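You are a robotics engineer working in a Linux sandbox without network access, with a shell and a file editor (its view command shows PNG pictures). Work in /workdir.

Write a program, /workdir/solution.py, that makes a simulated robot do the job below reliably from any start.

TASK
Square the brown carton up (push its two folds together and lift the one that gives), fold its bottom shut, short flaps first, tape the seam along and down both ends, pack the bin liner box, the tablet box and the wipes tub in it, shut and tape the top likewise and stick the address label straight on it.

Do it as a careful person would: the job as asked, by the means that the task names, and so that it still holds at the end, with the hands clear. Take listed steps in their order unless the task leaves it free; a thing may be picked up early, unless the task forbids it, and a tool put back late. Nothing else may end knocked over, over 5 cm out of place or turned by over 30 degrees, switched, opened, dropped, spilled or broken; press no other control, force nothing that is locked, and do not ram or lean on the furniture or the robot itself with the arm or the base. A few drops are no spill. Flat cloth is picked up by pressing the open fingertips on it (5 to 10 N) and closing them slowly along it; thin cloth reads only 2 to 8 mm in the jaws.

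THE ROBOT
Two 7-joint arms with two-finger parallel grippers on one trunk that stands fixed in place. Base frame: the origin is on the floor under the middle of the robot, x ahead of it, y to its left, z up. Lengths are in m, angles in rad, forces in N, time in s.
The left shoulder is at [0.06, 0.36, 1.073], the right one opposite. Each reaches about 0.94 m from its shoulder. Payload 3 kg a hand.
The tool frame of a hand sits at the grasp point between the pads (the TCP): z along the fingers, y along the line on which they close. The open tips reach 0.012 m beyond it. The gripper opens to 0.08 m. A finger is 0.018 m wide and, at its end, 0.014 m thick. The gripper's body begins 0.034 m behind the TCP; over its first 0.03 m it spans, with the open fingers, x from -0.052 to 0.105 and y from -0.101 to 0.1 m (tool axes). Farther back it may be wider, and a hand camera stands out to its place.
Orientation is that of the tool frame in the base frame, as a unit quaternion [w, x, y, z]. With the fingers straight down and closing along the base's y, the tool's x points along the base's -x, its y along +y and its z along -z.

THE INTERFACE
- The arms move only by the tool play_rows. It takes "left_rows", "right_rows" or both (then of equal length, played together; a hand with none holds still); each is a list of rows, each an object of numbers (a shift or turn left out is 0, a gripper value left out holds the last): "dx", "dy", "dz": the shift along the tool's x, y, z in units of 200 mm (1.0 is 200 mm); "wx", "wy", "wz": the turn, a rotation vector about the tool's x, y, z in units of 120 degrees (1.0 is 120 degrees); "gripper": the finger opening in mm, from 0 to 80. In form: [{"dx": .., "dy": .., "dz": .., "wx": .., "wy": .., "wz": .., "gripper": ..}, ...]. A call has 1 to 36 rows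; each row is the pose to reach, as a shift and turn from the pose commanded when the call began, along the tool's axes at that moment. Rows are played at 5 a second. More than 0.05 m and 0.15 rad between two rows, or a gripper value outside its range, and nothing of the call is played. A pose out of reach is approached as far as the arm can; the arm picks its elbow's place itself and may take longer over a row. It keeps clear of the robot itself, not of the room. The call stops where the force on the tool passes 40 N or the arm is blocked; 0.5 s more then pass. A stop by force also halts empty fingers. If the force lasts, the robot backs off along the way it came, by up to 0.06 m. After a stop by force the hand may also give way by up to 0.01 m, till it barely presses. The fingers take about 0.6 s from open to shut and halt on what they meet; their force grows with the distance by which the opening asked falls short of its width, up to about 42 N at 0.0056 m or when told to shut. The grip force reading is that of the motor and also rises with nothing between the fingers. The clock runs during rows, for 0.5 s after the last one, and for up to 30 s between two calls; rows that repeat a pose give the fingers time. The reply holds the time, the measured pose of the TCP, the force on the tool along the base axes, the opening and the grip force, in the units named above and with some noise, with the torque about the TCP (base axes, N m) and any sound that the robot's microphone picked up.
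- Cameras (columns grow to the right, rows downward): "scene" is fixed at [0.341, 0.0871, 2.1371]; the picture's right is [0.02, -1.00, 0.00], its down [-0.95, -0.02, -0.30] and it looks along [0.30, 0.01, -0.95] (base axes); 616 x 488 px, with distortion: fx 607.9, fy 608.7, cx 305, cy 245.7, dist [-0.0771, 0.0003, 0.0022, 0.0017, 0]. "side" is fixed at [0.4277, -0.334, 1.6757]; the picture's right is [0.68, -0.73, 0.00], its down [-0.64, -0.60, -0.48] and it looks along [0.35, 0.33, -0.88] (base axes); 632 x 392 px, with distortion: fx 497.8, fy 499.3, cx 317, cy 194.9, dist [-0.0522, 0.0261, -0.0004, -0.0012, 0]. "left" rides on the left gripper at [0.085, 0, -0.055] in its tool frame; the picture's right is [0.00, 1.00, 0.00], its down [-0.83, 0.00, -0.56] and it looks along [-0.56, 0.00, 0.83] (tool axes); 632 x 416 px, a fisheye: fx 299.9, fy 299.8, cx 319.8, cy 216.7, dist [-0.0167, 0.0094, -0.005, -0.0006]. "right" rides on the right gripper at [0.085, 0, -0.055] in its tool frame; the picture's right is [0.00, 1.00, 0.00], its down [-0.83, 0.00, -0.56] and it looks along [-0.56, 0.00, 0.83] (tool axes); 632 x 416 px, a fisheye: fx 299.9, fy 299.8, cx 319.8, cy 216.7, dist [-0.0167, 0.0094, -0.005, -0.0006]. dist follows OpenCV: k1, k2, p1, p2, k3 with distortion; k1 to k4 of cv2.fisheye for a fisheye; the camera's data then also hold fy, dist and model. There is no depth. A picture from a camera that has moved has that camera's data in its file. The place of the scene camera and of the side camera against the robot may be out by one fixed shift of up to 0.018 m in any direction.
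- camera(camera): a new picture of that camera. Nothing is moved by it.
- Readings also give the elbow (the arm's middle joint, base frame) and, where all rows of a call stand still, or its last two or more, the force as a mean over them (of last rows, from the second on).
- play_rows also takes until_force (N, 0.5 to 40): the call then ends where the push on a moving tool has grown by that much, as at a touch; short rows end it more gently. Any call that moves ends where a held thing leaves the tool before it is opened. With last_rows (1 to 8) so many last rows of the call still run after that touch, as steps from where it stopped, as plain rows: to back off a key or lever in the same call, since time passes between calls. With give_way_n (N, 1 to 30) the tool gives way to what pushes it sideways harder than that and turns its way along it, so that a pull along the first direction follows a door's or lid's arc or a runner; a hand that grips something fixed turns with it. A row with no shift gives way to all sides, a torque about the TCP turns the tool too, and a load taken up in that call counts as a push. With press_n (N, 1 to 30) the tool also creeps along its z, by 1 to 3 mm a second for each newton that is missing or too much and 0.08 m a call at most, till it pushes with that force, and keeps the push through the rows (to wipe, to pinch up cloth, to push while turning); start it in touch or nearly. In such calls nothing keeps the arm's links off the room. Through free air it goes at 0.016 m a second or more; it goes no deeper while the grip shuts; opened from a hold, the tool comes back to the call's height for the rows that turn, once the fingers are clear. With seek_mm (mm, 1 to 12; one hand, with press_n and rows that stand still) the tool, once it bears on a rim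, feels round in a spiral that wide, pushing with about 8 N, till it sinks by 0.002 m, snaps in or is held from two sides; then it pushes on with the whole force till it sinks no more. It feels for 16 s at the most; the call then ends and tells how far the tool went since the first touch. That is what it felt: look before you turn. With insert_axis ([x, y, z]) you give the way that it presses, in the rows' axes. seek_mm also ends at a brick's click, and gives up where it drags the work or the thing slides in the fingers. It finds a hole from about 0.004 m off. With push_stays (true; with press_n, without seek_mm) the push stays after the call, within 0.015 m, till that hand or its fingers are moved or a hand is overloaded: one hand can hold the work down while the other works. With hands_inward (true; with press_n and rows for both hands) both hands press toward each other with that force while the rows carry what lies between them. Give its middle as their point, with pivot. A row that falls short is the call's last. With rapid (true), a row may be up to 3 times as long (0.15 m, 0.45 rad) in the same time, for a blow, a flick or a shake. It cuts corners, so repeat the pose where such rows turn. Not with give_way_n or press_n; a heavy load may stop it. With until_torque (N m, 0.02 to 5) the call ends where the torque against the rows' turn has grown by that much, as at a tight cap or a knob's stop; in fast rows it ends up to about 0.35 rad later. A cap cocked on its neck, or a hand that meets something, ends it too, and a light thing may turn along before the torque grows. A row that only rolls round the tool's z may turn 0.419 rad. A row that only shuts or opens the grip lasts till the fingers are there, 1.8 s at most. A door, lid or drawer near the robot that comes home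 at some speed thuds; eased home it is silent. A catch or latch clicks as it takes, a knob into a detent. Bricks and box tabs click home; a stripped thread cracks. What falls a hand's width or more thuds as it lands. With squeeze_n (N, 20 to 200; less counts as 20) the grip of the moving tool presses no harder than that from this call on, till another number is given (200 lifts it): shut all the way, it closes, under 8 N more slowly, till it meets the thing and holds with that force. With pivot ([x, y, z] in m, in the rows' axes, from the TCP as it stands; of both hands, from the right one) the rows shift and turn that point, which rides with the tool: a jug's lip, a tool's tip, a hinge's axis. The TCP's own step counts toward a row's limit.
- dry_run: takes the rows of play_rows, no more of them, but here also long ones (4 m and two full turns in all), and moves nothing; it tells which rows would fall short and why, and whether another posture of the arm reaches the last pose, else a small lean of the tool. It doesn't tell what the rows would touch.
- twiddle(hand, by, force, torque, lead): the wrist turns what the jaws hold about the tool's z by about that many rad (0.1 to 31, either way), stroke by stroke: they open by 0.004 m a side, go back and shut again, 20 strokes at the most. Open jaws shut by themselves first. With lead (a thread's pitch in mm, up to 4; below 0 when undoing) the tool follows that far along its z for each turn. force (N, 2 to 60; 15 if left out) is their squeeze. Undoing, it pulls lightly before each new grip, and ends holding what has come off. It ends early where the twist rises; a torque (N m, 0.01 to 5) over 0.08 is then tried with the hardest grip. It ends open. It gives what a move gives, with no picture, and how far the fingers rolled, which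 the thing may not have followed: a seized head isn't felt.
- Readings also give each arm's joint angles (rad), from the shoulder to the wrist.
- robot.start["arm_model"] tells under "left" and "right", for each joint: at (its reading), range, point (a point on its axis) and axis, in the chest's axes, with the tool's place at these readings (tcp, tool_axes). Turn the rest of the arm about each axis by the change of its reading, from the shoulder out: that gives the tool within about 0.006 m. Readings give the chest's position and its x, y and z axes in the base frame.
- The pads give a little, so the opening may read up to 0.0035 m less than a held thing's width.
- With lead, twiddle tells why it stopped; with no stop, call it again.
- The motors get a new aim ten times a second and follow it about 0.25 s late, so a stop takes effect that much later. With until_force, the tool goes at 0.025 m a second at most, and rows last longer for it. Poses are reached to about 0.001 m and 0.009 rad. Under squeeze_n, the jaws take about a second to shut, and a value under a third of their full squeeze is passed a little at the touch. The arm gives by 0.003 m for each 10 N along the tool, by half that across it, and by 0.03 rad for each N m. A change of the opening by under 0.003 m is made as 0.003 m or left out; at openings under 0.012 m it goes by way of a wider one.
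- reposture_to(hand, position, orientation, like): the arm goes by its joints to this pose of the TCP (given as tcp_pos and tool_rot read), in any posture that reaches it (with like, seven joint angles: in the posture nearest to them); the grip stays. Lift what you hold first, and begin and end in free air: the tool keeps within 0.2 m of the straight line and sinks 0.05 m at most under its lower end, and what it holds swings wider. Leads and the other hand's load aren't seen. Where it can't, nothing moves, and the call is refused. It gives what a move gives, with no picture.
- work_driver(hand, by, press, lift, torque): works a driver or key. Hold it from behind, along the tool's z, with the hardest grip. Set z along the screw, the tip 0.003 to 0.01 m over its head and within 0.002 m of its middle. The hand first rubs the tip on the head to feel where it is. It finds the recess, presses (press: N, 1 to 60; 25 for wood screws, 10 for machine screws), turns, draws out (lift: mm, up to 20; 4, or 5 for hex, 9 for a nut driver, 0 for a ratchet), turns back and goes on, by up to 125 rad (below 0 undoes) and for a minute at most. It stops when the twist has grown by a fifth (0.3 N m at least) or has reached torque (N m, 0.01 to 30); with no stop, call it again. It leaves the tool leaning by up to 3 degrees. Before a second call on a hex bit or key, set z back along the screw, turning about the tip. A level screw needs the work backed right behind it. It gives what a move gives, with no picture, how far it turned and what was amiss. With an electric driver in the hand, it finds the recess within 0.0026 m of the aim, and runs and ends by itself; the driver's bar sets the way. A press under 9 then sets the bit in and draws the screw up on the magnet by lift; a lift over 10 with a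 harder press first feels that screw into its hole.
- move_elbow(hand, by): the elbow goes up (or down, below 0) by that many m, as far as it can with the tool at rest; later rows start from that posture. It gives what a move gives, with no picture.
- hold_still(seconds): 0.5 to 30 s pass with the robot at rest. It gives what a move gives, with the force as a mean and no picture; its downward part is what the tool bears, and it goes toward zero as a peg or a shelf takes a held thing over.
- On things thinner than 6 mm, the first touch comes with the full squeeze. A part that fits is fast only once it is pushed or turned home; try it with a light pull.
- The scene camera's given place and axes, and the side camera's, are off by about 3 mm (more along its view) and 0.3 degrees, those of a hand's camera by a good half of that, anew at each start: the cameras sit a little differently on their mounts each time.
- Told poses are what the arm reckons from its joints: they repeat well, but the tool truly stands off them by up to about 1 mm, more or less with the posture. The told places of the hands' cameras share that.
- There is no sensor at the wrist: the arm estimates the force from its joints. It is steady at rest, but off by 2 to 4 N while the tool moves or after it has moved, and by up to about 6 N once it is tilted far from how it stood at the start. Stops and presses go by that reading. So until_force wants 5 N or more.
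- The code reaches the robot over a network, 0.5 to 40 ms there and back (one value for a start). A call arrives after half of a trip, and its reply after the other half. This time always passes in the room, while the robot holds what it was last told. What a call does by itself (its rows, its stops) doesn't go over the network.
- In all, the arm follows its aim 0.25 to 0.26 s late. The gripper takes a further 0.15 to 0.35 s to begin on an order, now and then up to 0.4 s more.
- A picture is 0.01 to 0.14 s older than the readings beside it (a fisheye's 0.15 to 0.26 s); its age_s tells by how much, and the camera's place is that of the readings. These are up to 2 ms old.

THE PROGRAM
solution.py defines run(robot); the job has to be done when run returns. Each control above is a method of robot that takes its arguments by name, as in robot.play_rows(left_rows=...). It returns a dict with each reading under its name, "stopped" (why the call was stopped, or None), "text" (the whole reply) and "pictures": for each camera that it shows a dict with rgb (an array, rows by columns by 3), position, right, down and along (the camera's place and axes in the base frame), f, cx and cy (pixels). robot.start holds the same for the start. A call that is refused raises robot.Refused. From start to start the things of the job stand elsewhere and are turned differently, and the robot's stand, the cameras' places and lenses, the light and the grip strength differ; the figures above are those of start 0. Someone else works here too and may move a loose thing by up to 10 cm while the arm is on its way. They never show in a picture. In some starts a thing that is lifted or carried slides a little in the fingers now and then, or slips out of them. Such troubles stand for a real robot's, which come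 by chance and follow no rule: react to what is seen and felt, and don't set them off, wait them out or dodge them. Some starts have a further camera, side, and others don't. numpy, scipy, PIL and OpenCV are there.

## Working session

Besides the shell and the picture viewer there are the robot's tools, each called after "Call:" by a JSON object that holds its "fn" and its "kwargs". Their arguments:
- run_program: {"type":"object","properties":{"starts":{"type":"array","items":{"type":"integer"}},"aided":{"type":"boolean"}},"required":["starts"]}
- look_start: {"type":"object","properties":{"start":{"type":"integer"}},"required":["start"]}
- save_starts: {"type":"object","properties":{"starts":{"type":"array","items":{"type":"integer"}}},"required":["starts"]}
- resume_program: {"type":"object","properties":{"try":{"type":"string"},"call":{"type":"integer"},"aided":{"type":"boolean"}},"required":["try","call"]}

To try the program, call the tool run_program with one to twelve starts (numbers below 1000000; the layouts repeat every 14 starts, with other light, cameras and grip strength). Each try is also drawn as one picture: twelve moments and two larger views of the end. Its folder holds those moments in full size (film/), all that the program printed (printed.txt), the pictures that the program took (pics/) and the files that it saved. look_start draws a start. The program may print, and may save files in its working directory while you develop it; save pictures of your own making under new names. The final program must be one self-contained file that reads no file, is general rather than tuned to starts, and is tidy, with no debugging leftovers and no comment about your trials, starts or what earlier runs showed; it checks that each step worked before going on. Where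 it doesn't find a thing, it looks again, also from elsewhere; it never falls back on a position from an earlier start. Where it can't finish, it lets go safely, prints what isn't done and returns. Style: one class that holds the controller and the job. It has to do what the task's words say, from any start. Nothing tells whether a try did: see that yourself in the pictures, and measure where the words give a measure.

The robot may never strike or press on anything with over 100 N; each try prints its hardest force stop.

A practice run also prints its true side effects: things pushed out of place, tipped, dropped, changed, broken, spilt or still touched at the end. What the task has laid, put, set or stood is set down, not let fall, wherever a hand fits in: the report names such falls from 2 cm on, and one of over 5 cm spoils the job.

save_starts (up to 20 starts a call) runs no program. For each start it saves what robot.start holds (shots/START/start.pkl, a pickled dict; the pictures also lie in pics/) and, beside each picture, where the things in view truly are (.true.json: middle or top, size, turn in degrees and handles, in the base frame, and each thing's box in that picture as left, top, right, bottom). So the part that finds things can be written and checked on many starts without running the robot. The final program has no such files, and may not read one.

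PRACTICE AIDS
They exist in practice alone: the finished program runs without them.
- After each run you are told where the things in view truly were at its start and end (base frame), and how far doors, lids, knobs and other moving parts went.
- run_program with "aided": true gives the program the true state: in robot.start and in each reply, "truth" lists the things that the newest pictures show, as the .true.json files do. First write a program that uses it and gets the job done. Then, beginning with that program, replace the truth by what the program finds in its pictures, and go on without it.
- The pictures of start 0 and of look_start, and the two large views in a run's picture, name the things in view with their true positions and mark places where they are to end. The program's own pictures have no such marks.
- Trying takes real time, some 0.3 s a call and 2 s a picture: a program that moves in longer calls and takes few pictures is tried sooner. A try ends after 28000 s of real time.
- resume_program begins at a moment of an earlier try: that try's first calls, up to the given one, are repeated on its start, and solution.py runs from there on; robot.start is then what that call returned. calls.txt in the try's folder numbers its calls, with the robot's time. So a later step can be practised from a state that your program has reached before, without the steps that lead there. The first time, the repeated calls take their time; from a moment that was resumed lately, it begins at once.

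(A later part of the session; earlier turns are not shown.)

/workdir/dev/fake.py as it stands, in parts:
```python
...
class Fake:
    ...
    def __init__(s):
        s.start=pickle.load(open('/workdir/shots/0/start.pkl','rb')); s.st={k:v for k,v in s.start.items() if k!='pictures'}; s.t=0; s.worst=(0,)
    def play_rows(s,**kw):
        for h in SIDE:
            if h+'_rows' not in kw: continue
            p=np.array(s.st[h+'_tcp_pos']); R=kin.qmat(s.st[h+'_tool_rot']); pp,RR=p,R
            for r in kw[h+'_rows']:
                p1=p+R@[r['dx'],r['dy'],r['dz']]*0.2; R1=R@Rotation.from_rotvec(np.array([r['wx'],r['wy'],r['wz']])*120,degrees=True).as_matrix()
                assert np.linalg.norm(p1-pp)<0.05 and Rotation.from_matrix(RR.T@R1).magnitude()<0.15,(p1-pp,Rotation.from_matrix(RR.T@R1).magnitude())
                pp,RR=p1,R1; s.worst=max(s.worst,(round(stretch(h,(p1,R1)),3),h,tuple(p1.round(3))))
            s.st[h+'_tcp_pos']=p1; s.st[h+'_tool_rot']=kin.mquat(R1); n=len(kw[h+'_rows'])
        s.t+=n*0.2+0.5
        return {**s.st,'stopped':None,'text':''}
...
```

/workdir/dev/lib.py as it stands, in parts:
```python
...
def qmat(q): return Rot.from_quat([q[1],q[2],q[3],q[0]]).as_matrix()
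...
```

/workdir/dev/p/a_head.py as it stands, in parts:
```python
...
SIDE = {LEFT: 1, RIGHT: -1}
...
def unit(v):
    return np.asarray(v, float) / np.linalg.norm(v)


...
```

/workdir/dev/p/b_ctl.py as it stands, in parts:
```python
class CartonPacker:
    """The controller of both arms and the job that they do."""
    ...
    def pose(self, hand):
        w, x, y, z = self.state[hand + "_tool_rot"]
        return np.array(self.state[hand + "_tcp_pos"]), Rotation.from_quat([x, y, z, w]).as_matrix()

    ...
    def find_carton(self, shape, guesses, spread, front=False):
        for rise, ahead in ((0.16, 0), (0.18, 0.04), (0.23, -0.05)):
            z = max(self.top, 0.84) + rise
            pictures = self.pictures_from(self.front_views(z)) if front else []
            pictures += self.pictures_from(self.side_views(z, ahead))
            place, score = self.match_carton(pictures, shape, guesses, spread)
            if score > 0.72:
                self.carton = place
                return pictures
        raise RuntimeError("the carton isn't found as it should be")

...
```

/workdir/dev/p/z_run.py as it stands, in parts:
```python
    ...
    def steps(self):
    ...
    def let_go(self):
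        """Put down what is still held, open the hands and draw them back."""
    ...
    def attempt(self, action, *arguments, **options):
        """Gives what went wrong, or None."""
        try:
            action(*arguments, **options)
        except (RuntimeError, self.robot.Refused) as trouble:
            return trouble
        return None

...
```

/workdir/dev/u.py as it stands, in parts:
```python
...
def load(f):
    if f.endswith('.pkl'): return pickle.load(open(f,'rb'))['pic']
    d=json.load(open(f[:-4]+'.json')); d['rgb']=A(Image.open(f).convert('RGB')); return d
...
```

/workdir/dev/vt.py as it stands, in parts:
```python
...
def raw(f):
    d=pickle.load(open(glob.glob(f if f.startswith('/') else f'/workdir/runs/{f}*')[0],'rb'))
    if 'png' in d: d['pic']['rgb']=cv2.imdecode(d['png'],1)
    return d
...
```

```bash
cd /workdir/dev; cat > t_fuzz.py <<'E'
import sys; sys.argv=sys.argv[:1]+sys.argv[1:]; A=sys.argv[1:]; __name__='x'
exec(open('/workdir/dev/fake.py').read())
import random,traceback,warnings
files=glob.glob('/workdir/runs/091_*/c*_*.pkl'); base=raw(files[0])['pic']
class F(Fake):
    mode='black'
    def camera(s,camera):
        d=raw(random.choice(files)); p=dict(d['pic']); rgb=p['rgb']
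        if s.mode=='black': p['rgb']=rgb*0
        if s.mode=='white': p['rgb']=rgb*0+255
        if s.mode=='noise': p['rgb']=np.random.randint(0,255,rgb.shape,np.uint8)
        if s.mode=='brown': p['rgb']=np.uint8(rgb*0+(170,120,60))
        if s.mode!='real':
            pos=np.array(s.st[camera+'_tcp_pos']); R=kin.qmat(s.st[camera+'_tool_rot'])
            p.update(position=pos+R@[0.085,0,-0.055],right=R@[0,1,0],down=R@unit([-.83,0,-.56]),along=R@unit([-.56,0,.83]))
        return {'pictures':{camera:p}}
    def reposture_to(s,hand,position,**k):
        s.st[hand+'_tcp_pos']=position; s.st[hand+'_tool_rot']=[0,0,1,0]; return dict(s.st,stopped=None,text='')
warnings.simplefilter('ignore')
for mode in A:
  for i in range(19):
    r=F(); r.mode=mode; j=CartonPacker(r)
    run_=random.choice(glob.glob('/workdir/runs/091_*/'))
    vars(j).update(pickle.load(open(f'{run_}stage{i}.pkl','rb'))[1]); j.aim={h:j.pose(h) for h in SIDE}; j.gun_astray=i in(8,18)
    try: t=j.attempt(j.steps()[i][1]); j.let_go(); print(mode,i,str(t)[:50],end=' | ',flush=True)
    except Exception: print('\nCRASH',mode,i,traceback.format_exc()[-500:])
  print()
E
(timeout 560 python3 t_fuzz.py black white brown > f1.txt 2>&1 &  timeout 560 python3 t_fuzz.py real noise > f2.txt 2>&1; wait); sed "s/the carton isn't found as it should be/nf/g" f1.txt f2.txt | cut -c1-900 | head -60
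```

```text
black 0 nf | black 1 None | black 2 nf | black 3 nf | black 4 nf | black 5 nf | black 6 nf | black 7 nf | black 8 the tape gun isn't found | black 9 nf | black 10 nf | black 11 nf | black 12 nf | black 13 nf | black 14 nf | black 15 nf | black 16 the label isn't found | black 17 nf | black 18 the tape gun isn't found | 
white 0 nf | white 1 not found: wipes tub | white 2 nf | white 3 nf | white 4 nf | white 5 nf | white 6 nf | white 7 nf | white 8 the tape gun isn't found | white 9 nf | white 10 nf | white 11 nf | white 12 nf | white 13 nf | white 14 nf | white 15 nf | white 16 the label isn't found | white 17 nf | white 18 the tape gun isn't found | 
brown 0 nf | brown 1 None | brown 2 nf | brown 3 nf | brown 4 nf | brown 5 nf | brown 6 nf | brown 7 nf | brown 8 the tape gun isn't found | brown 9 nf | brown 10 nf | brown 11 nf | brown 12 nf | brown 13 nf | brown 14 nf | brown 15 nf | brown 16 the label isn't found | brown 17 nf | brown 18 the tape gun isn't found | 
real 0 nf | real 1 not found: wipes tub | real 2 nf | real 3 nf | real 4 nf | real 5 nf | real 6 nf | real 7 nf | real 8 the tape gun isn't found | real 9 nf | real 10 None | real 11 nf | real 12 nf | real 13 nf | real 14 nf | real 15 nf | real 16 the label isn't found | real 17 the label isn't on the carton | real 18 the tape gun isn't found | 
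noise 0 nf | noise 1 not found: tablet box | noise 2 nf | noise 3 nf | noise 4 nf | noise 5 nf | noise 6 nf | noise 7 nf | noise 8 the tape gun isn't found | noise 9 nf | noise 10 nf | noise 11 nf | noise 12 nf | noise 13 nf | noise 14 nf | noise 15 nf | noise 16 the label isn't found | noise 17 nf | noise 18 the tape gun isn't found | 
```

Call:
{"fn": "run_program", "kwargs": {"starts": [35,63,64,67,68,70,75,77,80,83], "aided": true}}

```text
start 35: the program ran to its end; ended at 1033 s after 434 calls; force stops 0; side effects: none; picture: runs/092_start35/film.png
truly, at the start (base frame, m): brown carton middle [0.722, 0.032, 0.752], turned -96.0 degrees; bin liner box middle [0.742, 0.263, 0.772], turned -175.0 degrees; brown carton inside top [0.678, 0.037, 0.828], turned -96.0 degrees; tablet box middle [0.892, 0.251, 0.775], turned 127.0 degrees; wipes tub middle [0.637, 0.224, 0.785], turned 139.0 degrees; address label middle [0.775, 0.393, 0.825], turned -63.0 degrees; brown carton back bottom flap middle [0.617, -0.107, 0.761], turned to 0.0 degrees (shut 90.0, open 0.0); brown carton back wall middle [0.706, -0.117, 0.761], turned to 178.0 degrees (shut 90.0, open 0.0); brown carton front bottom flap middle [0.634, 0.042, 0.752], turned to 0.0 degrees (shut 90.0, open 0.0); brown carton left bottom flap middle [0.641, 0.076, 0.758], turned to 0.0 degrees (shut 90.0, open 0.0); label feeder middle [0.798, 0.405, 0.787], turned -63.0 degrees; brown carton back top flap middle [0.794, -0.127, 0.761], turned to 0.0 degrees (shut 90.0, open 0.0); brown carton left wall middle [0.726, 0.067, 0.758], turned to 2.0 degrees (shut 90.0, open 0.0); brown carton front top flap middle [0.81, 0.022, 0.752], turned to 0.0 degrees (shut 90.0, open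 0.0); brown carton left top flap middle [0.81, 0.058, 0.758], turned to 0.0 degrees (shut 90.0, open 0.0)
truly, at the end (base frame, m): brown carton middle [0.664, -0.12, 0.802], turned -180.0 degrees; bin liner box middle [0.6, -0.055, 0.78], turned 90.0 degrees; brown carton inside top [0.664, -0.043, 0.758], turned -180.0 degrees; tablet box middle [0.674, -0.07, 0.778], turned 90.0 degrees; wipes tub middle [0.663, 0.001, 0.789], turned -135.0 degrees; address label middle [0.655, -0.006, 0.855], turned -90.0 degrees; brown carton back top flap middle [0.662, -0.004, 0.853], turned to 90.2 degrees (shut 90.0, open 0.0); brown carton front top flap middle [0.664, -0.081, 0.853], turned to 90.2 degrees (shut 90.0, open 0.0); brown carton back wall middle [0.661, 0.034, 0.802], turned to 91.0 degrees (shut 90.0, open 0.0); brown carton right top flap middle [0.589, -0.042, 0.849], turned to 89.9 degrees (shut 90.0, open 0.0); brown carton left top flap middle [0.737, -0.043, 0.849], turned to 89.9 degrees (shut 90.0, open 0.0); brown carton right wall middle [0.551, -0.043, 0.802], turned to 89.0 degrees (shut 90.0, open 0.0); brown carton back bottom flap middle [0.662, -0.004, 0.752], turned to 90.0 degrees (shut 90.0, open 0.0); brown carton left wall middle [0.775, -0.042, 0.802], turned to 89.0 degrees (shut 90.0, open 0.0); brown carton front bottom flap middle [0.664, -0.081, 0.752], turned to 90.0 degrees (shut 90.0, open 0.0); brown carton left bottom flap middle [0.737, -0.043, 0.755], turned to 89.7 degrees (shut 90.0, open 0.0)
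truly, parts that move: brown carton back bottom flap turns from 90 (shut) to 0 (open) degrees: 0 at the start, -75.1 to 90.3 on the way, 90 at the end; brown carton back wall turns from 90 (shut) to 0 (open) degrees: 178 at the start, 45.1 to 178 on the way, 91 at the end; brown carton front bottom flap turns from 90 (shut) to 0 (open) degrees: 0 at the start, -74.7 to 90.3 on the way, 90 at the end; brown carton left bottom flap turns from 90 (shut) to 0 (open) degrees: 0 at the start, 0 to 107.7 on the way, 89.7 at the end; brown carton back top flap turns from 90 (shut) to 0 (open) degrees: 0 at the start, -74.6 to 90.3 on the way, 90.2 at the end; brown carton left wall turns from 90 (shut) to 0 (open) degrees: 2 at the start, 2 to 134.9 on the way, 89 at the end; brown carton front top flap turns from 90 (shut) to 0 (open) degrees: 0 at the start, -75.6 to 90.3 on the way, 90.2 at the end; brown carton left top flap turns from 90 (shut) to 0 (open) degrees: 0 at the start, 0 to 108 on the way, 89.9 at the end
trouble in taping the bottom : the arm was stopped: stopped in row 29 (right hand): the held thing left the tool; the commanded pose is now t
The carton is packed, taped and labelled.

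start 63: the program ran to its end; ended at 959 s after 396 calls; force stops 0; side effects: none; picture: runs/092_start63/film.png
truly, at the start (base frame, m): brown carton middle [0.722, 0.032, 0.752], turned -96.0 degrees; bin liner box middle [0.742, 0.263, 0.772], turned -175.0 degrees; brown carton inside top [0.678, 0.037, 0.828], turned -96.0 degrees; tablet box middle [0.892, 0.251, 0.775], turned 127.0 degrees; wipes tub middle [0.637, 0.224, 0.785], turned 139.0 degrees; address label middle [0.775, 0.393, 0.825], turned -63.0 degrees; brown carton back bottom flap middle [0.617, -0.107, 0.761], turned to 0.0 degrees (shut 90.0, open 0.0); brown carton right bottom flap middle [0.618, -0.143, 0.754], turned to -0.0 degrees (shut 90.0, open 0.0); brown carton back wall middle [0.706, -0.117, 0.761], turned to 178.0 degrees (shut 90.0, open 0.0); brown carton front bottom flap middle [0.634, 0.042, 0.752], turned to 0.0 degrees (shut 90.0, open 0.0); brown carton right wall middle [0.702, -0.152, 0.754], turned to 2.0 degrees (shut 90.0, open 0.0); brown carton left bottom flap middle [0.641, 0.076, 0.758], turned to 0.0 degrees (shut 90.0, open 0.0); label feeder middle [0.798, 0.405, 0.787], turned -63.0 degrees; brown carton left wall middle [0.726, 0.067, 0.758], turned to 2.0 degrees (shut 90.0, open 0.0); brown carton back top flap middle [0.794, -0.127, 0.761], turned to 0.0 degrees (shut 90.0, open 0.0); brown carton front top flap middle [0.81, 0.022, 0.752], turned to 0.0 degrees (shut 90.0, open 0.0)
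truly, at the end (base frame, m): brown carton middle [0.665, -0.132, 0.802], turned -179.0 degrees; bin liner box middle [0.599, -0.07, 0.78], turned 92.0 degrees; brown carton inside top [0.663, -0.056, 0.758], turned -179.0 degrees; tablet box middle [0.673, -0.084, 0.778], turned 92.0 degrees; wipes tub middle [0.664, -0.014, 0.789], turned -129.0 degrees; address label middle [0.654, -0.02, 0.855], turned -88.0 degrees; brown carton front top flap middle [0.664, -0.094, 0.853], turned to 90.2 degrees (shut 90.0, open 0.0); brown carton back top flap middle [0.66, -0.017, 0.853], turned to 90.2 degrees (shut 90.0, open 0.0); brown carton back wall middle [0.659, 0.021, 0.802], turned to 91.1 degrees (shut 90.0, open 0.0); brown carton right top flap middle [0.588, -0.057, 0.849], turned to 89.9 degrees (shut 90.0, open 0.0); brown carton left top flap middle [0.735, -0.054, 0.849], turned to 89.9 degrees (shut 90.0, open 0.0); brown carton right wall middle [0.55, -0.058, 0.802], turned to 88.9 degrees (shut 90.0, open 0.0); brown carton front bottom flap middle [0.664, -0.094, 0.752], turned to 90.0 degrees (shut 90.0, open 0.0); brown carton left wall middle [0.774, -0.053, 0.802], turned to 88.9 degrees (shut 90.0, open 0.0); brown carton back bottom flap middle [0.66, -0.017, 0.752], turned to 90.0 degrees (shut 90.0, open 0.0); brown carton right bottom flap middle [0.588, -0.057, 0.755], turned to 89.7 degrees (shut 90.0, open 0.0)
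truly, parts that move: brown carton back bottom flap turns from 90 (shut) to 0 (open) degrees: 0 at the start, -73.9 to 90.3 on the way, 90 at the end; brown carton right bottom flap turns from 90 (shut) to 0 (open) degrees: -0 at the start, -0 to 107.5 on the way, 89.7 at the end; brown carton back wall turns from 90 (shut) to 0 (open) degrees: 178 at the start, 45.8 to 178 on the way, 91.1 at the end; brown carton front bottom flap turns from 90 (shut) to 0 (open) degrees: 0 at the start, -74.1 to 90.3 on the way, 90 at the end; brown carton right wall turns from 90 (shut) to 0 (open) degrees: 2 at the start, 2 to 134.2 on the way, 88.9 at the end; brown carton left bottom flap turns from 90 (shut) to 0 (open) degrees: 0 at the start, 0 to 106.8 on the way, 89.7 at the end; brown carton left wall turns from 90 (shut) to 0 (open) degrees: 2 at the start, 2 to 134.2 on the way, 88.9 at the end; brown carton back top flap turns from 90 (shut) to 0 (open) degrees: 0 at the start, -73.8 to 90.3 on the way, 90.2 at the end
The carton is packed, taped and labelled.

start 64: the program ran to its end; ended at 892 s after 368 calls; force stops 0; side effects: none; picture: runs/092_start64/film.png
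truly, at the start (base frame, m): brown carton middle [0.653, 0.034, 0.752], turned -91.0 degrees; bin liner box middle [0.627, 0.339, 0.772], turned -10.0 degrees; brown carton inside top [0.608, 0.035, 0.828], turned -91.0 degrees; tablet box middle [0.71, 0.444, 0.775], turned -8.0 degrees; wipes tub middle [0.618, 0.255, 0.785], turned -163.0 degrees; address label middle [0.791, 0.294, 0.825], turned -88.0 degrees; brown carton back wall middle [0.65, -0.115, 0.761], turned to 178.0 degrees (shut 90.0, open 0.0); brown carton back bottom flap middle [0.562, -0.114, 0.761], turned to 0.0 degrees (shut 90.0, open 0.0); brown carton right wall middle [0.65, -0.151, 0.754], turned to 2.0 degrees (shut 90.0, open 0.0); brown carton right bottom flap middle [0.565, -0.149, 0.754], turned to -0.0 degrees (shut 90.0, open 0.0); brown carton back top flap middle [0.739, -0.117, 0.761], turned to 0.0 degrees (shut 90.0, open 0.0); brown carton right top flap middle [0.735, -0.152, 0.754], turned to -0.0 degrees (shut 90.0, open 0.0); brown carton front bottom flap middle [0.564, 0.036, 0.752], turned to 0.0 degrees (shut 90.0, open 0.0); brown carton left wall middle [0.653, 0.07, 0.758], turned to 2.0 degrees (shut 90.0, open 0.0); brown carton left bottom flap middle [0.568, 0.071, 0.758], turned to 0.0 degrees (shut 90.0, open 0.0); brown carton front top flap middle [0.741, 0.033, 0.752], turned to 0.0 degrees (shut 90.0, open 0.0)
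truly, at the end (base frame, m): brown carton middle [0.668, -0.118, 0.802], turned -178.0 degrees; bin liner box middle [0.602, -0.052, 0.78], turned -88.0 degrees; brown carton inside top [0.665, -0.041, 0.758], turned -178.0 degrees; tablet box middle [0.677, -0.066, 0.778], turned -88.0 degrees; wipes tub middle [0.662, 0.004, 0.789], turned -133.0 degrees; address label middle [0.657, -0.003, 0.855], turned -88.0 degrees; brown carton back top flap middle [0.663, -0.003, 0.853], turned to 90.2 degrees (shut 90.0, open 0.0); brown carton front top flap middle [0.666, -0.08, 0.853], turned to 90.2 degrees (shut 90.0, open 0.0); brown carton back wall middle [0.662, 0.035, 0.802], turned to 90.5 degrees (shut 90.0, open 0.0); brown carton left top flap middle [0.738, -0.039, 0.849], turned to 89.9 degrees (shut 90.0, open 0.0); brown carton right top flap middle [0.591, -0.044, 0.849], turned to 89.9 degrees (shut 90.0, open 0.0); brown carton right wall middle [0.553, -0.045, 0.802], turned to 89.5 degrees (shut 90.0, open 0.0); brown carton left wall middle [0.776, -0.038, 0.802], turned to 89.5 degrees (shut 90.0, open 0.0); brown carton front bottom flap middle [0.666, -0.08, 0.752], turned to 90.0 degrees (shut 90.0, open 0.0); brown carton back bottom flap middle [0.663, -0.003, 0.752], turned to 90.0 degrees (shut 90.0, open 0.0); brown carton right bottom flap middle [0.591, -0.044, 0.755], turned to 89.7 degrees (shut 90.0, open 0.0)
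truly, parts that move: brown carton back wall turns from 90 (shut) to 0 (open) degrees: 178 at the start, 45.8 to 178 on the way, 90.5 at the end; brown carton back bottom flap turns from 90 (shut) to 0 (open) degrees: 0 at the start, -74.2 to 90.3 on the way, 90 at the end; brown carton right wall turns from 90 (shut) to 0 (open) degrees: 2 at the start, 2 to 134.2 on the way, 89.5 at the end; brown carton right bottom flap turns from 90 (shut) to 0 (open) degrees: -0 at the start, -0 to 107.7 on the way, 89.7 at the end; brown carton back top flap turns from 90 (shut) to 0 (open) degrees: 0 at the start, -73.8 to 90.3 on the way, 90.2 at the end; brown carton right top flap turns from 90 (shut) to 0 (open) degrees: -0 at the start, -0.5 to 107.3 on the way, 89.9 at the end; brown carton front bottom flap turns from 90 (shut) to 0 (open) degrees: 0 at the start, -73.8 to 90.3 on the way, 90 at the end; brown carton left wall turns from 90 (shut) to 0 (open) degrees: 2 at the start, 2 to 134.2 on the way, 89.5 at the end
The carton is packed, taped and labelled.

start 67: the program ran to its end; ended at 932 s after 389 calls; force stops 0; side effects: none; picture: runs/092_start67/film.png
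truly, at the start (base frame, m): brown carton middle [0.683, 0.018, 0.752], turned -90.0 degrees; bin liner box middle [0.695, 0.217, 0.772], turned -25.0 degrees; brown carton inside top [0.639, 0.019, 0.828], turned -90.0 degrees; tablet box middle [0.757, 0.425, 0.775], turned -90.0 degrees; wipes tub middle [0.592, 0.198, 0.785], turned 127.0 degrees; address label middle [0.875, 0.31, 0.825], turned -90.0 degrees; brown carton back bottom flap middle [0.594, -0.131, 0.761], turned to 0.0 degrees (shut 90.0, open 0.0); brown carton right bottom flap middle [0.597, -0.166, 0.754], turned to -0.0 degrees (shut 90.0, open 0.0); brown carton front bottom flap middle [0.595, 0.019, 0.752], turned to 0.0 degrees (shut 90.0, open 0.0); brown carton left bottom flap middle [0.599, 0.054, 0.758], turned to 0.0 degrees (shut 90.0, open 0.0); brown carton back wall middle [0.683, -0.131, 0.761], turned to 178.0 degrees (shut 90.0, open 0.0); brown carton right wall middle [0.682, -0.167, 0.754], turned to 2.0 degrees (shut 90.0, open 0.0); brown carton left wall middle [0.684, 0.054, 0.758], turned to 2.0 degrees (shut 90.0, open 0.0); brown carton back top flap middle [0.771, -0.132, 0.761], turned to 0.0 degrees (shut 90.0, open 0.0); brown carton right top flap middle [0.767, -0.167, 0.754], turned to -0.0 degrees (shut 90.0, open 0.0); brown carton front top flap middle [0.772, 0.018, 0.752], turned to 0.0 degrees (shut 90.0, open 0.0)
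truly, at the end (base frame, m): brown carton middle [0.666, -0.183, 0.802], turned 180.0 degrees; bin liner box middle [0.602, -0.118, 0.78], turned 90.0 degrees; brown carton inside top [0.666, -0.106, 0.758], turned 180.0 degrees; tablet box middle [0.676, -0.136, 0.778], turned -90.0 degrees; wipes tub middle [0.668, -0.065, 0.789], turned -143.0 degrees; address label middle [0.656, -0.07, 0.855], turned -90.0 degrees; brown carton front top flap middle [0.666, -0.145, 0.853], turned to 90.2 degrees (shut 90.0, open 0.0); brown carton back top flap middle [0.662, -0.067, 0.853], turned to 90.2 degrees (shut 90.0, open 0.0); brown carton back wall middle [0.662, -0.029, 0.802], turned to 91.6 degrees (shut 90.0, open 0.0); brown carton left top flap middle [0.738, -0.107, 0.849], turned to 89.9 degrees (shut 90.0, open 0.0); brown carton right top flap middle [0.59, -0.105, 0.849], turned to 89.9 degrees (shut 90.0, open 0.0); red tape gun middle [0.751, -0.383, 0.779], turned 11.0 degrees; brown carton front bottom flap middle [0.666, -0.145, 0.752], turned to 90.0 degrees (shut 90.0, open 0.0); brown carton left wall middle [0.776, -0.106, 0.802], turned to 88.4 degrees (shut 90.0, open 0.0); brown carton right wall middle [0.552, -0.105, 0.802], turned to 88.4 degrees (shut 90.0, open 0.0); brown carton back bottom flap middle [0.662, -0.067, 0.752], turned to 90.0 degrees (shut 90.0, open 0.0)
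truly, parts that move: brown carton back bottom flap turns from 90 (shut) to 0 (open) degrees: 0 at the start, -74.1 to 90.3 on the way, 90 at the end; brown carton right bottom flap turns from 90 (shut) to 0 (open) degrees: -0 at the start, -0 to 108.1 on the way, 89.7 at the end; brown carton front bottom flap turns from 90 (shut) to 0 (open) degrees: 0 at the start, -74.5 to 90.3 on the way, 90 at the end; brown carton left bottom flap turns from 90 (shut) to 0 (open) degrees: 0 at the start, -0.9 to 106.8 on the way, 89.7 at the end; brown carton back wall turns from 90 (shut) to 0 (open) degrees: 178 at the start, 45.2 to 178 on the way, 91.6 at the end; brown carton right wall turns from 90 (shut) to 0 (open) degrees: 2 at the start, 2 to 134.8 on the way, 88.4 at the end; brown carton left wall turns from 90 (shut) to 0 (open) degrees: 2 at the start, 2 to 134.8 on the way, 88.4 at the end; brown carton back top flap turns from 90 (shut) to 0 (open) degrees: 0 at the start, -73.6 to 90.3 on the way, 90.2 at the end
trouble in packing the goods : the arm was stopped: stopped in row 5 (left hand): the held thing left the tool; the commanded pose is now the
The carton is packed, taped and labelled.

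start 68: the program ran to its end; ended at 999 s after 428 calls; force stops 0; side effects: none; picture: runs/092_start68/film.png
truly, at the start (base frame, m): brown carton middle [0.688, 0.049, 0.752], turned -94.0 degrees; bin liner box middle [0.84, 0.412, 0.772], turned -102.0 degrees; brown carton inside top [0.643, 0.052, 0.828], turned -94.0 degrees; tablet box middle [0.767, 0.232, 0.775], turned -97.0 degrees; wipes tub middle [0.628, 0.227, 0.785], turned -112.0 degrees; address label middle [0.917, 0.241, 0.825], turned -97.0 degrees; brown carton right bottom flap middle [0.59, -0.13, 0.754], turned to -0.0 degrees (shut 90.0, open 0.0); brown carton back bottom flap middle [0.589, -0.094, 0.761], turned to 0.0 degrees (shut 90.0, open 0.0); brown carton back wall middle [0.677, -0.1, 0.761], turned to 178.0 degrees (shut 90.0, open 0.0); brown carton right wall middle [0.675, -0.136, 0.754], turned to 2.0 degrees (shut 90.0, open 0.0); brown carton right top flap middle [0.76, -0.141, 0.754], turned to -0.0 degrees (shut 90.0, open 0.0); brown carton back top flap middle [0.766, -0.106, 0.761], turned to 0.0 degrees (shut 90.0, open 0.0); brown carton front bottom flap middle [0.599, 0.055, 0.752], turned to 0.0 degrees (shut 90.0, open 0.0); red tape gun middle [0.789, -0.383, 0.779], turned 6.0 degrees; brown carton left bottom flap middle [0.605, 0.09, 0.758], turned to 0.0 degrees (shut 90.0, open 0.0); brown carton left wall middle [0.69, 0.084, 0.758], turned to 2.0 degrees (shut 90.0, open 0.0)
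truly, at the end (base frame, m): brown carton middle [0.666, -0.135, 0.802], turned -178.0 degrees; bin liner box middle [0.6, -0.073, 0.78], turned 92.0 degrees; brown carton inside top [0.663, -0.058, 0.758], turned -178.0 degrees; tablet box middle [0.678, -0.087, 0.778], turned -88.0 degrees; wipes tub middle [0.659, -0.017, 0.789], turned -20.0 degrees; address label middle [0.656, -0.022, 0.855], turned -87.0 degrees; brown carton front top flap middle [0.665, -0.097, 0.853], turned to 90.2 degrees (shut 90.0, open 0.0); brown carton back top flap middle [0.661, -0.02, 0.853], turned to 90.2 degrees (shut 90.0, open 0.0); brown carton back wall middle [0.66, 0.018, 0.802], turned to 90.4 degrees (shut 90.0, open 0.0); brown carton right top flap middle [0.589, -0.061, 0.849], turned to 89.9 degrees (shut 90.0, open 0.0); brown carton left top flap middle [0.737, -0.056, 0.849], turned to 89.9 degrees (shut 90.0, open 0.0); brown carton right wall middle [0.551, -0.062, 0.802], turned to 89.6 degrees (shut 90.0, open 0.0); brown carton left wall middle [0.775, -0.054, 0.802], turned to 89.6 degrees (shut 90.0, open 0.0); brown carton front bottom flap middle [0.665, -0.097, 0.752], turned to 90.0 degrees (shut 90.0, open 0.0); brown carton back bottom flap middle [0.661, -0.02, 0.752], turned to 90.0 degrees (shut 90.0, open 0.0); brown carton right bottom flap middle [0.589, -0.061, 0.755], turned to 89.7 degrees (shut 90.0, open 0.0)
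truly, parts that move: brown carton right bottom flap turns from 90 (shut) to 0 (open) degrees: -0 at the start, -0 to 108.2 on the way, 89.7 at the end; brown carton back bottom flap turns from 90 (shut) to 0 (open) degrees: 0 at the start, -74 to 90.3 on the way, 90 at the end; brown carton back wall turns from 90 (shut) to 0 (open) degrees: 178 at the start, 46.2 to 178 on the way, 90.4 at the end; brown carton right wall turns from 90 (shut) to 0 (open) degrees: 2 at the start, 2 to 133.8 on the way, 89.6 at the end; brown carton right top flap turns from 90 (shut) to 0 (open) degrees: -0 at the start, -0 to 107.5 on the way, 89.9 at the end; brown carton back top flap turns from 90 (shut) to 0 (open) degrees: 0 at the start, -74.3 to 90.3 on the way, 90.2 at the end; brown carton front bottom flap turns from 90 (shut) to 0 (open) degrees: 0 at the start, -74.6 to 90.3 on the way, 90 at the end; brown carton left bottom flap turns from 90 (shut) to 0 (open) degrees: 0 at the start, 0 to 107.3 on the way, 89.7 at the end
trouble in taping the bottom : the arm was stopped: stopped in row 11 (right hand): the held thing left the tool; the commanded pose is now t
The carton is packed, taped and labelled.

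start 70: the program ran to its end; ended at 1232 s after 529 calls; force stops 0; side effects: none; picture: runs/092_start70/film.png
truly, at the start (base frame, m): brown carton middle [0.74, 0.025, 0.752], turned -90.0 degrees; bin liner box middle [0.708, 0.396, 0.772], turned 97.0 degrees; brown carton inside top [0.695, 0.025, 0.828], turned -90.0 degrees; tablet box middle [0.768, 0.261, 0.775], turned -127.0 degrees; wipes tub middle [0.607, 0.333, 0.785], turned 42.0 degrees; address label middle [0.875, 0.31, 0.825], turned -90.0 degrees; brown carton back bottom flap middle [0.651, -0.125, 0.761], turned to 0.0 degrees (shut 90.0, open 0.0); brown carton back wall middle [0.74, -0.125, 0.761], turned to 178.0 degrees (shut 90.0, open 0.0); brown carton front bottom flap middle [0.651, 0.025, 0.752], turned to 0.0 degrees (shut 90.0, open 0.0); brown carton back top flap middle [0.829, -0.125, 0.761], turned to 0.0 degrees (shut 90.0, open 0.0); brown carton left bottom flap middle [0.655, 0.06, 0.758], turned to 0.0 degrees (shut 90.0, open 0.0); brown carton left wall middle [0.74, 0.06, 0.758], turned to 2.0 degrees (shut 90.0, open 0.0); brown carton front top flap middle [0.829, 0.025, 0.752], turned to 0.0 degrees (shut 90.0, open 0.0); brown carton left top flap middle [0.825, 0.06, 0.758], turned to 0.0 degrees (shut 90.0, open 0.0); red tape gun middle [0.749, -0.386, 0.779], turned 10.0 degrees
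truly, at the end (base frame, m): brown carton middle [0.665, -0.139, 0.802], turned -179.0 degrees; bin liner box middle [0.599, -0.076, 0.78], turned 90.0 degrees; brown carton inside top [0.664, -0.062, 0.758], turned -179.0 degrees; tablet box middle [0.672, -0.089, 0.778], turned 89.0 degrees; wipes tub middle [0.66, -0.022, 0.789], turned 136.0 degrees; address label middle [0.653, -0.026, 0.855], turned -89.0 degrees; brown carton front top flap middle [0.664, -0.1, 0.853], turned to 90.2 degrees (shut 90.0, open 0.0); brown carton back top flap middle [0.66, -0.023, 0.853], turned to 90.2 degrees (shut 90.0, open 0.0); brown carton back wall middle [0.659, 0.015, 0.802], turned to 91.5 degrees (shut 90.0, open 0.0); brown carton right top flap middle [0.588, -0.062, 0.849], turned to 89.9 degrees (shut 90.0, open 0.0); brown carton left top flap middle [0.736, -0.062, 0.849], turned to 89.9 degrees (shut 90.0, open 0.0); brown carton right wall middle [0.55, -0.063, 0.802], turned to 88.5 degrees (shut 90.0, open 0.0); brown carton front bottom flap middle [0.664, -0.1, 0.752], turned to 90.0 degrees (shut 90.0, open 0.0); brown carton back bottom flap middle [0.66, -0.023, 0.752], turned to 90.0 degrees (shut 90.0, open 0.0); brown carton left wall middle [0.774, -0.06, 0.802], turned to 88.5 degrees (shut 90.0, open 0.0); red tape gun middle [0.752, -0.385, 0.779], turned 11.0 degrees
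truly, parts that move: brown carton back bottom flap turns from 90 (shut) to 0 (open) degrees: 0 at the start, -74.3 to 90.3 on the way, 90 at the end; brown carton back wall turns from 90 (shut) to 0 (open) degrees: 178 at the start, 45.6 to 178 on the way, 91.5 at the end; brown carton front bottom flap turns from 90 (shut) to 0 (open) degrees: 0 at the start, -73.9 to 90.3 on the way, 90 at the end; brown carton back top flap turns from 90 (shut) to 0 (open) degrees: 0 at the start, -74.1 to 90.3 on the way, 90.2 at the end; brown carton left bottom flap turns from 90 (shut) to 0 (open) degrees: 0 at the start, 0 to 106.6 on the way, 89.7 at the end; brown carton left wall turns from 90 (shut) to 0 (open) degrees: 2 at the start, 2 to 134.4 on the way, 88.5 at the end; brown carton front top flap turns from 90 (shut) to 0 (open) degrees: 0 at the start, -73.7 to 90.3 on the way, 90.2 at the end; brown carton left top flap turns from 90 (shut) to 0 (open) degrees: 0 at the start, 0 to 107.4 on the way, 89.9 at the end
trouble in taping the top : the tape gun is caught at the far edge
trouble in taping the top : the tape gun has twisted in the jaws
trouble in taping the top : the arm was stopped: stopped in row 5 (right hand): the held thing left the tool; the commanded pose is now th
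The carton is packed, taped and labelled.

start 75: the program ran to its end; ended at 1010 s after 421 calls; force stops 0; side effects: none; picture: runs/092_start75/film.png
truly, at the start (base frame, m): brown carton middle [0.705, 0.005, 0.752], turned -93.0 degrees; bin liner box middle [0.695, 0.293, 0.772], turned 153.0 degrees; brown carton inside top [0.661, 0.008, 0.828], turned -93.0 degrees; tablet box middle [0.928, 0.144, 0.775], turned 61.0 degrees; wipes tub middle [0.607, 0.204, 0.785], turned -92.0 degrees; address label middle [0.857, 0.331, 0.825], turned -60.0 degrees; brown carton back bottom flap middle [0.608, -0.14, 0.761], turned to 0.0 degrees (shut 90.0, open 0.0); brown carton right bottom flap middle [0.61, -0.175, 0.754], turned to -0.0 degrees (shut 90.0, open 0.0); brown carton back wall middle [0.697, -0.145, 0.761], turned to 178.0 degrees (shut 90.0, open 0.0); brown carton right wall middle [0.695, -0.18, 0.754], turned to 2.0 degrees (shut 90.0, open 0.0); brown carton back top flap middle [0.786, -0.15, 0.761], turned to 0.0 degrees (shut 90.0, open 0.0); brown carton right top flap middle [0.78, -0.184, 0.754], turned to -0.0 degrees (shut 90.0, open 0.0); brown carton front bottom flap middle [0.617, 0.01, 0.752], turned to 0.0 degrees (shut 90.0, open 0.0); brown carton left bottom flap middle [0.623, 0.045, 0.758], turned to 0.0 degrees (shut 90.0, open 0.0); brown carton left wall middle [0.707, 0.04, 0.758], turned to 2.0 degrees (shut 90.0, open 0.0); red tape gun middle [0.758, -0.416, 0.779], turned 24.0 degrees
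truly, at the end (base frame, m): brown carton middle [0.665, -0.135, 0.802], turned -178.0 degrees; bin liner box middle [0.6, -0.073, 0.78], turned 92.0 degrees; brown carton inside top [0.662, -0.058, 0.758], turned -178.0 degrees; tablet box middle [0.675, -0.088, 0.778], turned 93.0 degrees; wipes tub middle [0.66, -0.018, 0.789], turned 0.0 degrees; address label middle [0.653, -0.022, 0.855], turned -88.0 degrees; brown carton back top flap middle [0.66, -0.019, 0.853], turned to 90.2 degrees (shut 90.0, open 0.0); brown carton front top flap middle [0.664, -0.097, 0.853], turned to 90.2 degrees (shut 90.0, open 0.0); brown carton back wall middle [0.658, 0.019, 0.802], turned to 90.5 degrees (shut 90.0, open 0.0); brown carton left top flap middle [0.735, -0.055, 0.849], turned to 89.9 degrees (shut 90.0, open 0.0); brown carton right top flap middle [0.588, -0.061, 0.849], turned to 89.9 degrees (shut 90.0, open 0.0); brown carton left wall middle [0.773, -0.053, 0.802], turned to 89.5 degrees (shut 90.0, open 0.0); brown carton right wall middle [0.55, -0.062, 0.802], turned to 89.5 degrees (shut 90.0, open 0.0); brown carton back bottom flap middle [0.66, -0.019, 0.752], turned to 90.0 degrees (shut 90.0, open 0.0); brown carton front bottom flap middle [0.664, -0.097, 0.752], turned to 90.0 degrees (shut 90.0, open 0.0); red tape gun middle [0.76, -0.412, 0.779], turned 26.0 degrees
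truly, parts that move: brown carton back bottom flap turns from 90 (shut) to 0 (open) degrees: 0 at the start, -74.3 to 90.3 on the way, 90 at the end; brown carton right bottom flap turns from 90 (shut) to 0 (open) degrees: -0 at the start, -0 to 108.2 on the way, 89.7 at the end; brown carton back wall turns from 90 (shut) to 0 (open) degrees: 178 at the start, 45.2 to 178 on the way, 90.5 at the end; brown carton right wall turns from 90 (shut) to 0 (open) degrees: 2 at the start, 2 to 134.8 on the way, 89.5 at the end; brown carton back top flap turns from 90 (shut) to 0 (open) degrees: 0 at the start, -74.1 to 90.3 on the way, 90.2 at the end; brown carton right top flap turns from 90 (shut) to 0 (open) degrees: -0 at the start, -0.3 to 108.2 on the way, 89.9 at the end; brown carton front bottom flap turns from 90 (shut) to 0 (open) degrees: 0 at the start, -74.5 to 90.3 on the way, 90 at the end; brown carton left bottom flap turns from 90 (shut) to 0 (open) degrees: 0 at the start, 0 to 107.5 on the way, 89.7 at the end
trouble in taping the bottom : the arm was stopped: stopped in row 31 (right hand): the held thing left the tool; the commanded pose is now t
trouble in packing the goods : the arm was stopped: stopped in row 7 (left hand): the held thing left the tool; the commanded pose is now the
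The carton is packed, taped and labelled.

start 77: the program ran to its end; ended at 932 s after 388 calls; force stops 0; side effects: none; picture: runs/092_start77/film.png
truly, at the start (base frame, m): brown carton middle [0.722, 0.032, 0.752], turned -96.0 degrees; bin liner box middle [0.742, 0.263, 0.772], turned -175.0 degrees; brown carton inside top [0.678, 0.037, 0.828], turned -96.0 degrees; tablet box middle [0.892, 0.251, 0.775], turned 127.0 degrees; wipes tub middle [0.637, 0.224, 0.785], turned 139.0 degrees; address label middle [0.775, 0.393, 0.825], turned -63.0 degrees; brown carton back bottom flap middle [0.617, -0.107, 0.761], turned to 0.0 degrees (shut 90.0, open 0.0); brown carton back wall middle [0.706, -0.117, 0.761], turned to 178.0 degrees (shut 90.0, open 0.0); brown carton back top flap middle [0.794, -0.127, 0.761], turned to 0.0 degrees (shut 90.0, open 0.0); brown carton front bottom flap middle [0.634, 0.042, 0.752], turned to 0.0 degrees (shut 90.0, open 0.0); brown carton left bottom flap middle [0.641, 0.076, 0.758], turned to 0.0 degrees (shut 90.0, open 0.0); brown carton left wall middle [0.726, 0.067, 0.758], turned to 2.0 degrees (shut 90.0, open 0.0)
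truly, at the end (base frame, m): brown carton middle [0.665, -0.128, 0.802], turned -178.0 degrees; bin liner box middle [0.598, -0.065, 0.78], turned 92.0 degrees; tablet box middle [0.674, -0.082, 0.778], turned 92.0 degrees; wipes tub middle [0.657, -0.01, 0.789], turned -129.0 degrees; address label middle [0.656, -0.014, 0.855], turned -86.0 degrees; brown carton back top flap middle [0.658, -0.012, 0.853], turned to 90.2 degrees (shut 90.0, open 0.0); brown carton front top flap middle [0.663, -0.089, 0.853], turned to 90.2 degrees (shut 90.0, open 0.0); brown carton back wall middle [0.656, 0.026, 0.802], turned to 90.9 degrees (shut 90.0, open 0.0); brown carton right top flap middle [0.587, -0.053, 0.849], turned to 89.9 degrees (shut 90.0, open 0.0); brown carton left top flap middle [0.734, -0.048, 0.849], turned to 89.9 degrees (shut 90.0, open 0.0); brown carton right wall middle [0.549, -0.055, 0.802], turned to 89.1 degrees (shut 90.0, open 0.0); brown carton left wall middle [0.772, -0.046, 0.802], turned to 89.1 degrees (shut 90.0, open 0.0); brown carton back bottom flap middle [0.658, -0.012, 0.752], turned to 90.0 degrees (shut 90.0, open 0.0); brown carton front bottom flap middle [0.663, -0.089, 0.752], turned to 90.0 degrees (shut 90.0, open 0.0); brown carton left bottom flap middle [0.734, -0.048, 0.755], turned to 89.7 degrees (shut 90.0, open 0.0); red tape gun middle [0.809, -0.394, 0.779], turned 22.0 degrees
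truly, parts that move: brown carton back bottom flap turns from 90 (shut) to 0 (open) degrees: 0 at the start, -74.2 to 90.3 on the way, 90 at the end; brown carton back wall turns from 90 (shut) to 0 (open) degrees: 178 at the start, 45.3 to 178 on the way, 90.9 at the end; brown carton back top flap turns from 90 (shut) to 0 (open) degrees: 0 at the start, -73.6 to 90.3 on the way, 90.2 at the end; brown carton front bottom flap turns from 90 (shut) to 0 (open) degrees: 0 at the start, -75.9 to 90.3 on the way, 90 at the end; brown carton left bottom flap turns from 90 (shut) to 0 (open) degrees: 0 at the start, 0 to 107.5 on the way, 89.7 at the end; brown carton left wall turns from 90 (shut) to 0 (open) degrees: 2 at the start, 2 to 134.7 on the way, 89.1 at the end; brown carton left top flap turns from 90 (shut) to 0 (open) degrees: 0 at the start, 0 to 107.2 on the way, 89.9 at the end; brown carton front top flap turns from 90 (shut) to 0 (open) degrees: 0 at the start, -74.3 to 90.3 on the way, 90.2 at the end
The carton is packed, taped and labelled.

start 80: the program ran to its end; ended at 943 s after 405 calls; force stops 0; side effects: none; picture: runs/092_start80/film.png
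truly, at the start (base frame, m): brown carton middle [0.668, -0.026, 0.752], turned -93.0 degrees; bin liner box middle [0.742, 0.334, 0.772], turned -53.0 degrees; brown carton inside top [0.623, -0.024, 0.828], turned -93.0 degrees; tablet box middle [0.717, 0.171, 0.775], turned -47.0 degrees; wipes tub middle [0.622, 0.192, 0.785], turned -139.0 degrees; address label middle [0.851, 0.253, 0.825], turned -91.0 degrees; brown carton back wall middle [0.66, -0.176, 0.761], turned to 178.0 degrees (shut 90.0, open 0.0); brown carton back bottom flap middle [0.571, -0.171, 0.761], turned to 0.0 degrees (shut 90.0, open 0.0); brown carton back top flap middle [0.748, -0.181, 0.761], turned to 0.0 degrees (shut 90.0, open 0.0); brown carton front bottom flap middle [0.579, -0.022, 0.752], turned to 0.0 degrees (shut 90.0, open 0.0); brown carton left wall middle [0.67, 0.009, 0.758], turned to 2.0 degrees (shut 90.0, open 0.0); brown carton left bottom flap middle [0.585, 0.013, 0.758], turned to 0.0 degrees (shut 90.0, open 0.0); brown carton front top flap middle [0.756, -0.031, 0.752], turned to 0.0 degrees (shut 90.0, open 0.0); brown carton left top flap middle [0.754, 0.004, 0.758], turned to 0.0 degrees (shut 90.0, open 0.0); red tape gun middle [0.778, -0.41, 0.779], turned -1.0 degrees; label feeder middle [0.877, 0.253, 0.787], turned -91.0 degrees
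truly, at the end (base frame, m): brown carton middle [0.665, -0.115, 0.802], turned -178.0 degrees; bin liner box middle [0.598, -0.05, 0.78], turned 91.0 degrees; brown carton inside top [0.663, -0.038, 0.758], turned -178.0 degrees; tablet box middle [0.672, -0.066, 0.778], turned 92.0 degrees; wipes tub middle [0.66, 0.002, 0.789], turned -44.0 degrees; address label middle [0.652, -0.003, 0.855], turned -89.0 degrees; brown carton back top flap middle [0.66, 0.001, 0.853], turned to 90.2 degrees (shut 90.0, open 0.0); brown carton front top flap middle [0.664, -0.076, 0.853], turned to 90.2 degrees (shut 90.0, open 0.0); brown carton back wall middle [0.659, 0.039, 0.802], turned to 90.7 degrees (shut 90.0, open 0.0); brown carton right top flap middle [0.588, -0.039, 0.849], turned to 89.9 degrees (shut 90.0, open 0.0); brown carton left top flap middle [0.736, -0.036, 0.849], turned to 89.9 degrees (shut 90.0, open 0.0); brown carton right wall middle [0.55, -0.041, 0.802], turned to 89.3 degrees (shut 90.0, open 0.0); brown carton left wall middle [0.774, -0.035, 0.802], turned to 89.3 degrees (shut 90.0, open 0.0); brown carton front bottom flap middle [0.664, -0.076, 0.752], turned to 90.0 degrees (shut 90.0, open 0.0); brown carton back bottom flap middle [0.66, 0.001, 0.752], turned to 90.0 degrees (shut 90.0, open 0.0); brown carton left bottom flap middle [0.736, -0.036, 0.755], turned to 89.7 degrees (shut 90.0, open 0.0)
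truly, parts that move: brown carton back wall turns from 90 (shut) to 0 (open) degrees: 178 at the start, 45.8 to 178 on the way, 90.7 at the end; brown carton back bottom flap turns from 90 (shut) to 0 (open) degrees: 0 at the start, -73.5 to 90.3 on the way, 90 at the end; brown carton back top flap turns from 90 (shut) to 0 (open) degrees: 0 at the start, -73.9 to 90.3 on the way, 90.2 at the end; brown carton front bottom flap turns from 90 (shut) to 0 (open) degrees: 0 at the start, -73.7 to 90.3 on the way, 90 at the end; brown carton left wall turns from 90 (shut) to 0 (open) degrees: 2 at the start, 2 to 134.2 on the way, 89.3 at the end; brown carton left bottom flap turns from 90 (shut) to 0 (open) degrees: 0 at the start, 0 to 106.9 on the way, 89.7 at the end; brown carton front top flap turns from 90 (shut) to 0 (open) degrees: 0 at the start, -74.1 to 90.3 on the way, 90.2 at the end; brown carton left top flap turns from 90 (shut) to 0 (open) degrees: 0 at the start, 0 to 107.2 on the way, 89.9 at the end
trouble in making room : the arm was stopped: stopped in row 2 (left hand): the held thing left the tool; the commanded pose is now the
The carton is packed, taped and labelled.

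start 83: the program ran to its end; ended at 1058 s after 431 calls; force stops 0; side effects: none; picture: runs/092_start83/film.png
truly, at the start (base frame, m): brown carton middle [0.711, -0.105, 0.752], turned -84.0 degrees; bin liner box middle [0.743, 0.15, 0.772], turned 139.0 degrees; brown carton inside top [0.667, -0.11, 0.828], turned -84.0 degrees; tablet box middle [0.583, 0.156, 0.775], turned 70.0 degrees; wipes tub middle [0.654, 0.302, 0.785], turned -14.0 degrees; address label middle [0.953, 0.193, 0.825], turned -68.0 degrees; brown carton back bottom flap middle [0.64, -0.264, 0.761], turned to 0.0 degrees (shut 90.0, open 0.0); brown carton back wall middle [0.728, -0.254, 0.761], turned to 178.0 degrees (shut 90.0, open 0.0); brown carton right bottom flap middle [0.648, -0.298, 0.754], turned to -0.0 degrees (shut 90.0, open 0.0); brown carton right wall middle [0.732, -0.289, 0.754], turned to 2.0 degrees (shut 90.0, open 0.0); brown carton front bottom flap middle [0.623, -0.115, 0.752], turned to 0.0 degrees (shut 90.0, open 0.0); brown carton left bottom flap middle [0.623, -0.08, 0.758], turned to 0.0 degrees (shut 90.0, open 0.0); brown carton left wall middle [0.707, -0.07, 0.758], turned to 2.0 degrees (shut 90.0, open 0.0); brown carton back top flap middle [0.817, -0.244, 0.761], turned to 0.0 degrees (shut 90.0, open 0.0); brown carton front top flap middle [0.8, -0.095, 0.752], turned to 0.0 degrees (shut 90.0, open 0.0); brown carton left top flap middle [0.792, -0.06, 0.758], turned to 0.0 degrees (shut 90.0, open 0.0)
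truly, at the end (base frame, m): brown carton middle [0.665, -0.118, 0.802], turned -179.0 degrees; bin liner box middle [0.602, -0.055, 0.78], turned -89.0 degrees; brown carton inside top [0.664, -0.041, 0.758], turned -179.0 degrees; tablet box middle [0.676, -0.07, 0.778], turned 92.0 degrees; wipes tub middle [0.662, 0.0, 0.789], turned 137.0 degrees; address label middle [0.654, -0.005, 0.855], turned -88.0 degrees; brown carton front top flap middle [0.665, -0.08, 0.853], turned to 90.2 degrees (shut 90.0, open 0.0); brown carton back top flap middle [0.662, -0.002, 0.853], turned to 90.2 degrees (shut 90.0, open 0.0); brown carton back wall middle [0.661, 0.036, 0.802], turned to 90.4 degrees (shut 90.0, open 0.0); brown carton left top flap middle [0.737, -0.04, 0.849], turned to 89.9 degrees (shut 90.0, open 0.0); brown carton right top flap middle [0.59, -0.043, 0.849], turned to 89.9 degrees (shut 90.0, open 0.0); brown carton left wall middle [0.775, -0.038, 0.802], turned to 89.6 degrees (shut 90.0, open 0.0); brown carton right wall middle [0.551, -0.044, 0.802], turned to 89.6 degrees (shut 90.0, open 0.0); brown carton front bottom flap middle [0.665, -0.08, 0.752], turned to 90.0 degrees (shut 90.0, open 0.0); brown carton back bottom flap middle [0.662, -0.002, 0.752], turned to 90.0 degrees (shut 90.0, open 0.0); brown carton right bottom flap middle [0.59, -0.043, 0.755], turned to 89.7 degrees (shut 90.0, open 0.0)
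truly, parts that move: brown carton back bottom flap turns from 90 (shut) to 0 (open) degrees: 0 at the start, -74.3 to 90.3 on the way, 90 at the end; brown carton back wall turns from 90 (shut) to 0 (open) degrees: 178 at the start, 45.8 to 178 on the way, 90.4 at the end; brown carton right bottom flap turns from 90 (shut) to 0 (open) degrees: -0 at the start, -0 to 108.4 on the way, 89.7 at the end; brown carton right wall turns from 90 (shut) to 0 (open) degrees: 2 at the start, 2 to 134.2 on the way, 89.6 at the end; brown carton front bottom flap turns from 90 (shut) to 0 (open) degrees: 0 at the start, -75.6 to 90.3 on the way, 90 at the end; brown carton left bottom flap turns from 90 (shut) to 0 (open) degrees: 0 at the start, 0 to 107.5 on the way, 89.7 at the end; brown carton left wall turns from 90 (shut) to 0 (open) degrees: 2 at the start, 2 to 134.2 on the way, 89.6 at the end; brown carton back top flap turns from 90 (shut) to 0 (open) degrees: 0 at the start, -74.4 to 90.3 on the way, 90.2 at the end
trouble in packing the goods : the arm was stopped: stopped in row 18 (left hand): the held thing left the tool; the commanded pose is now th
The carton is packed, taped and labelled.
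```

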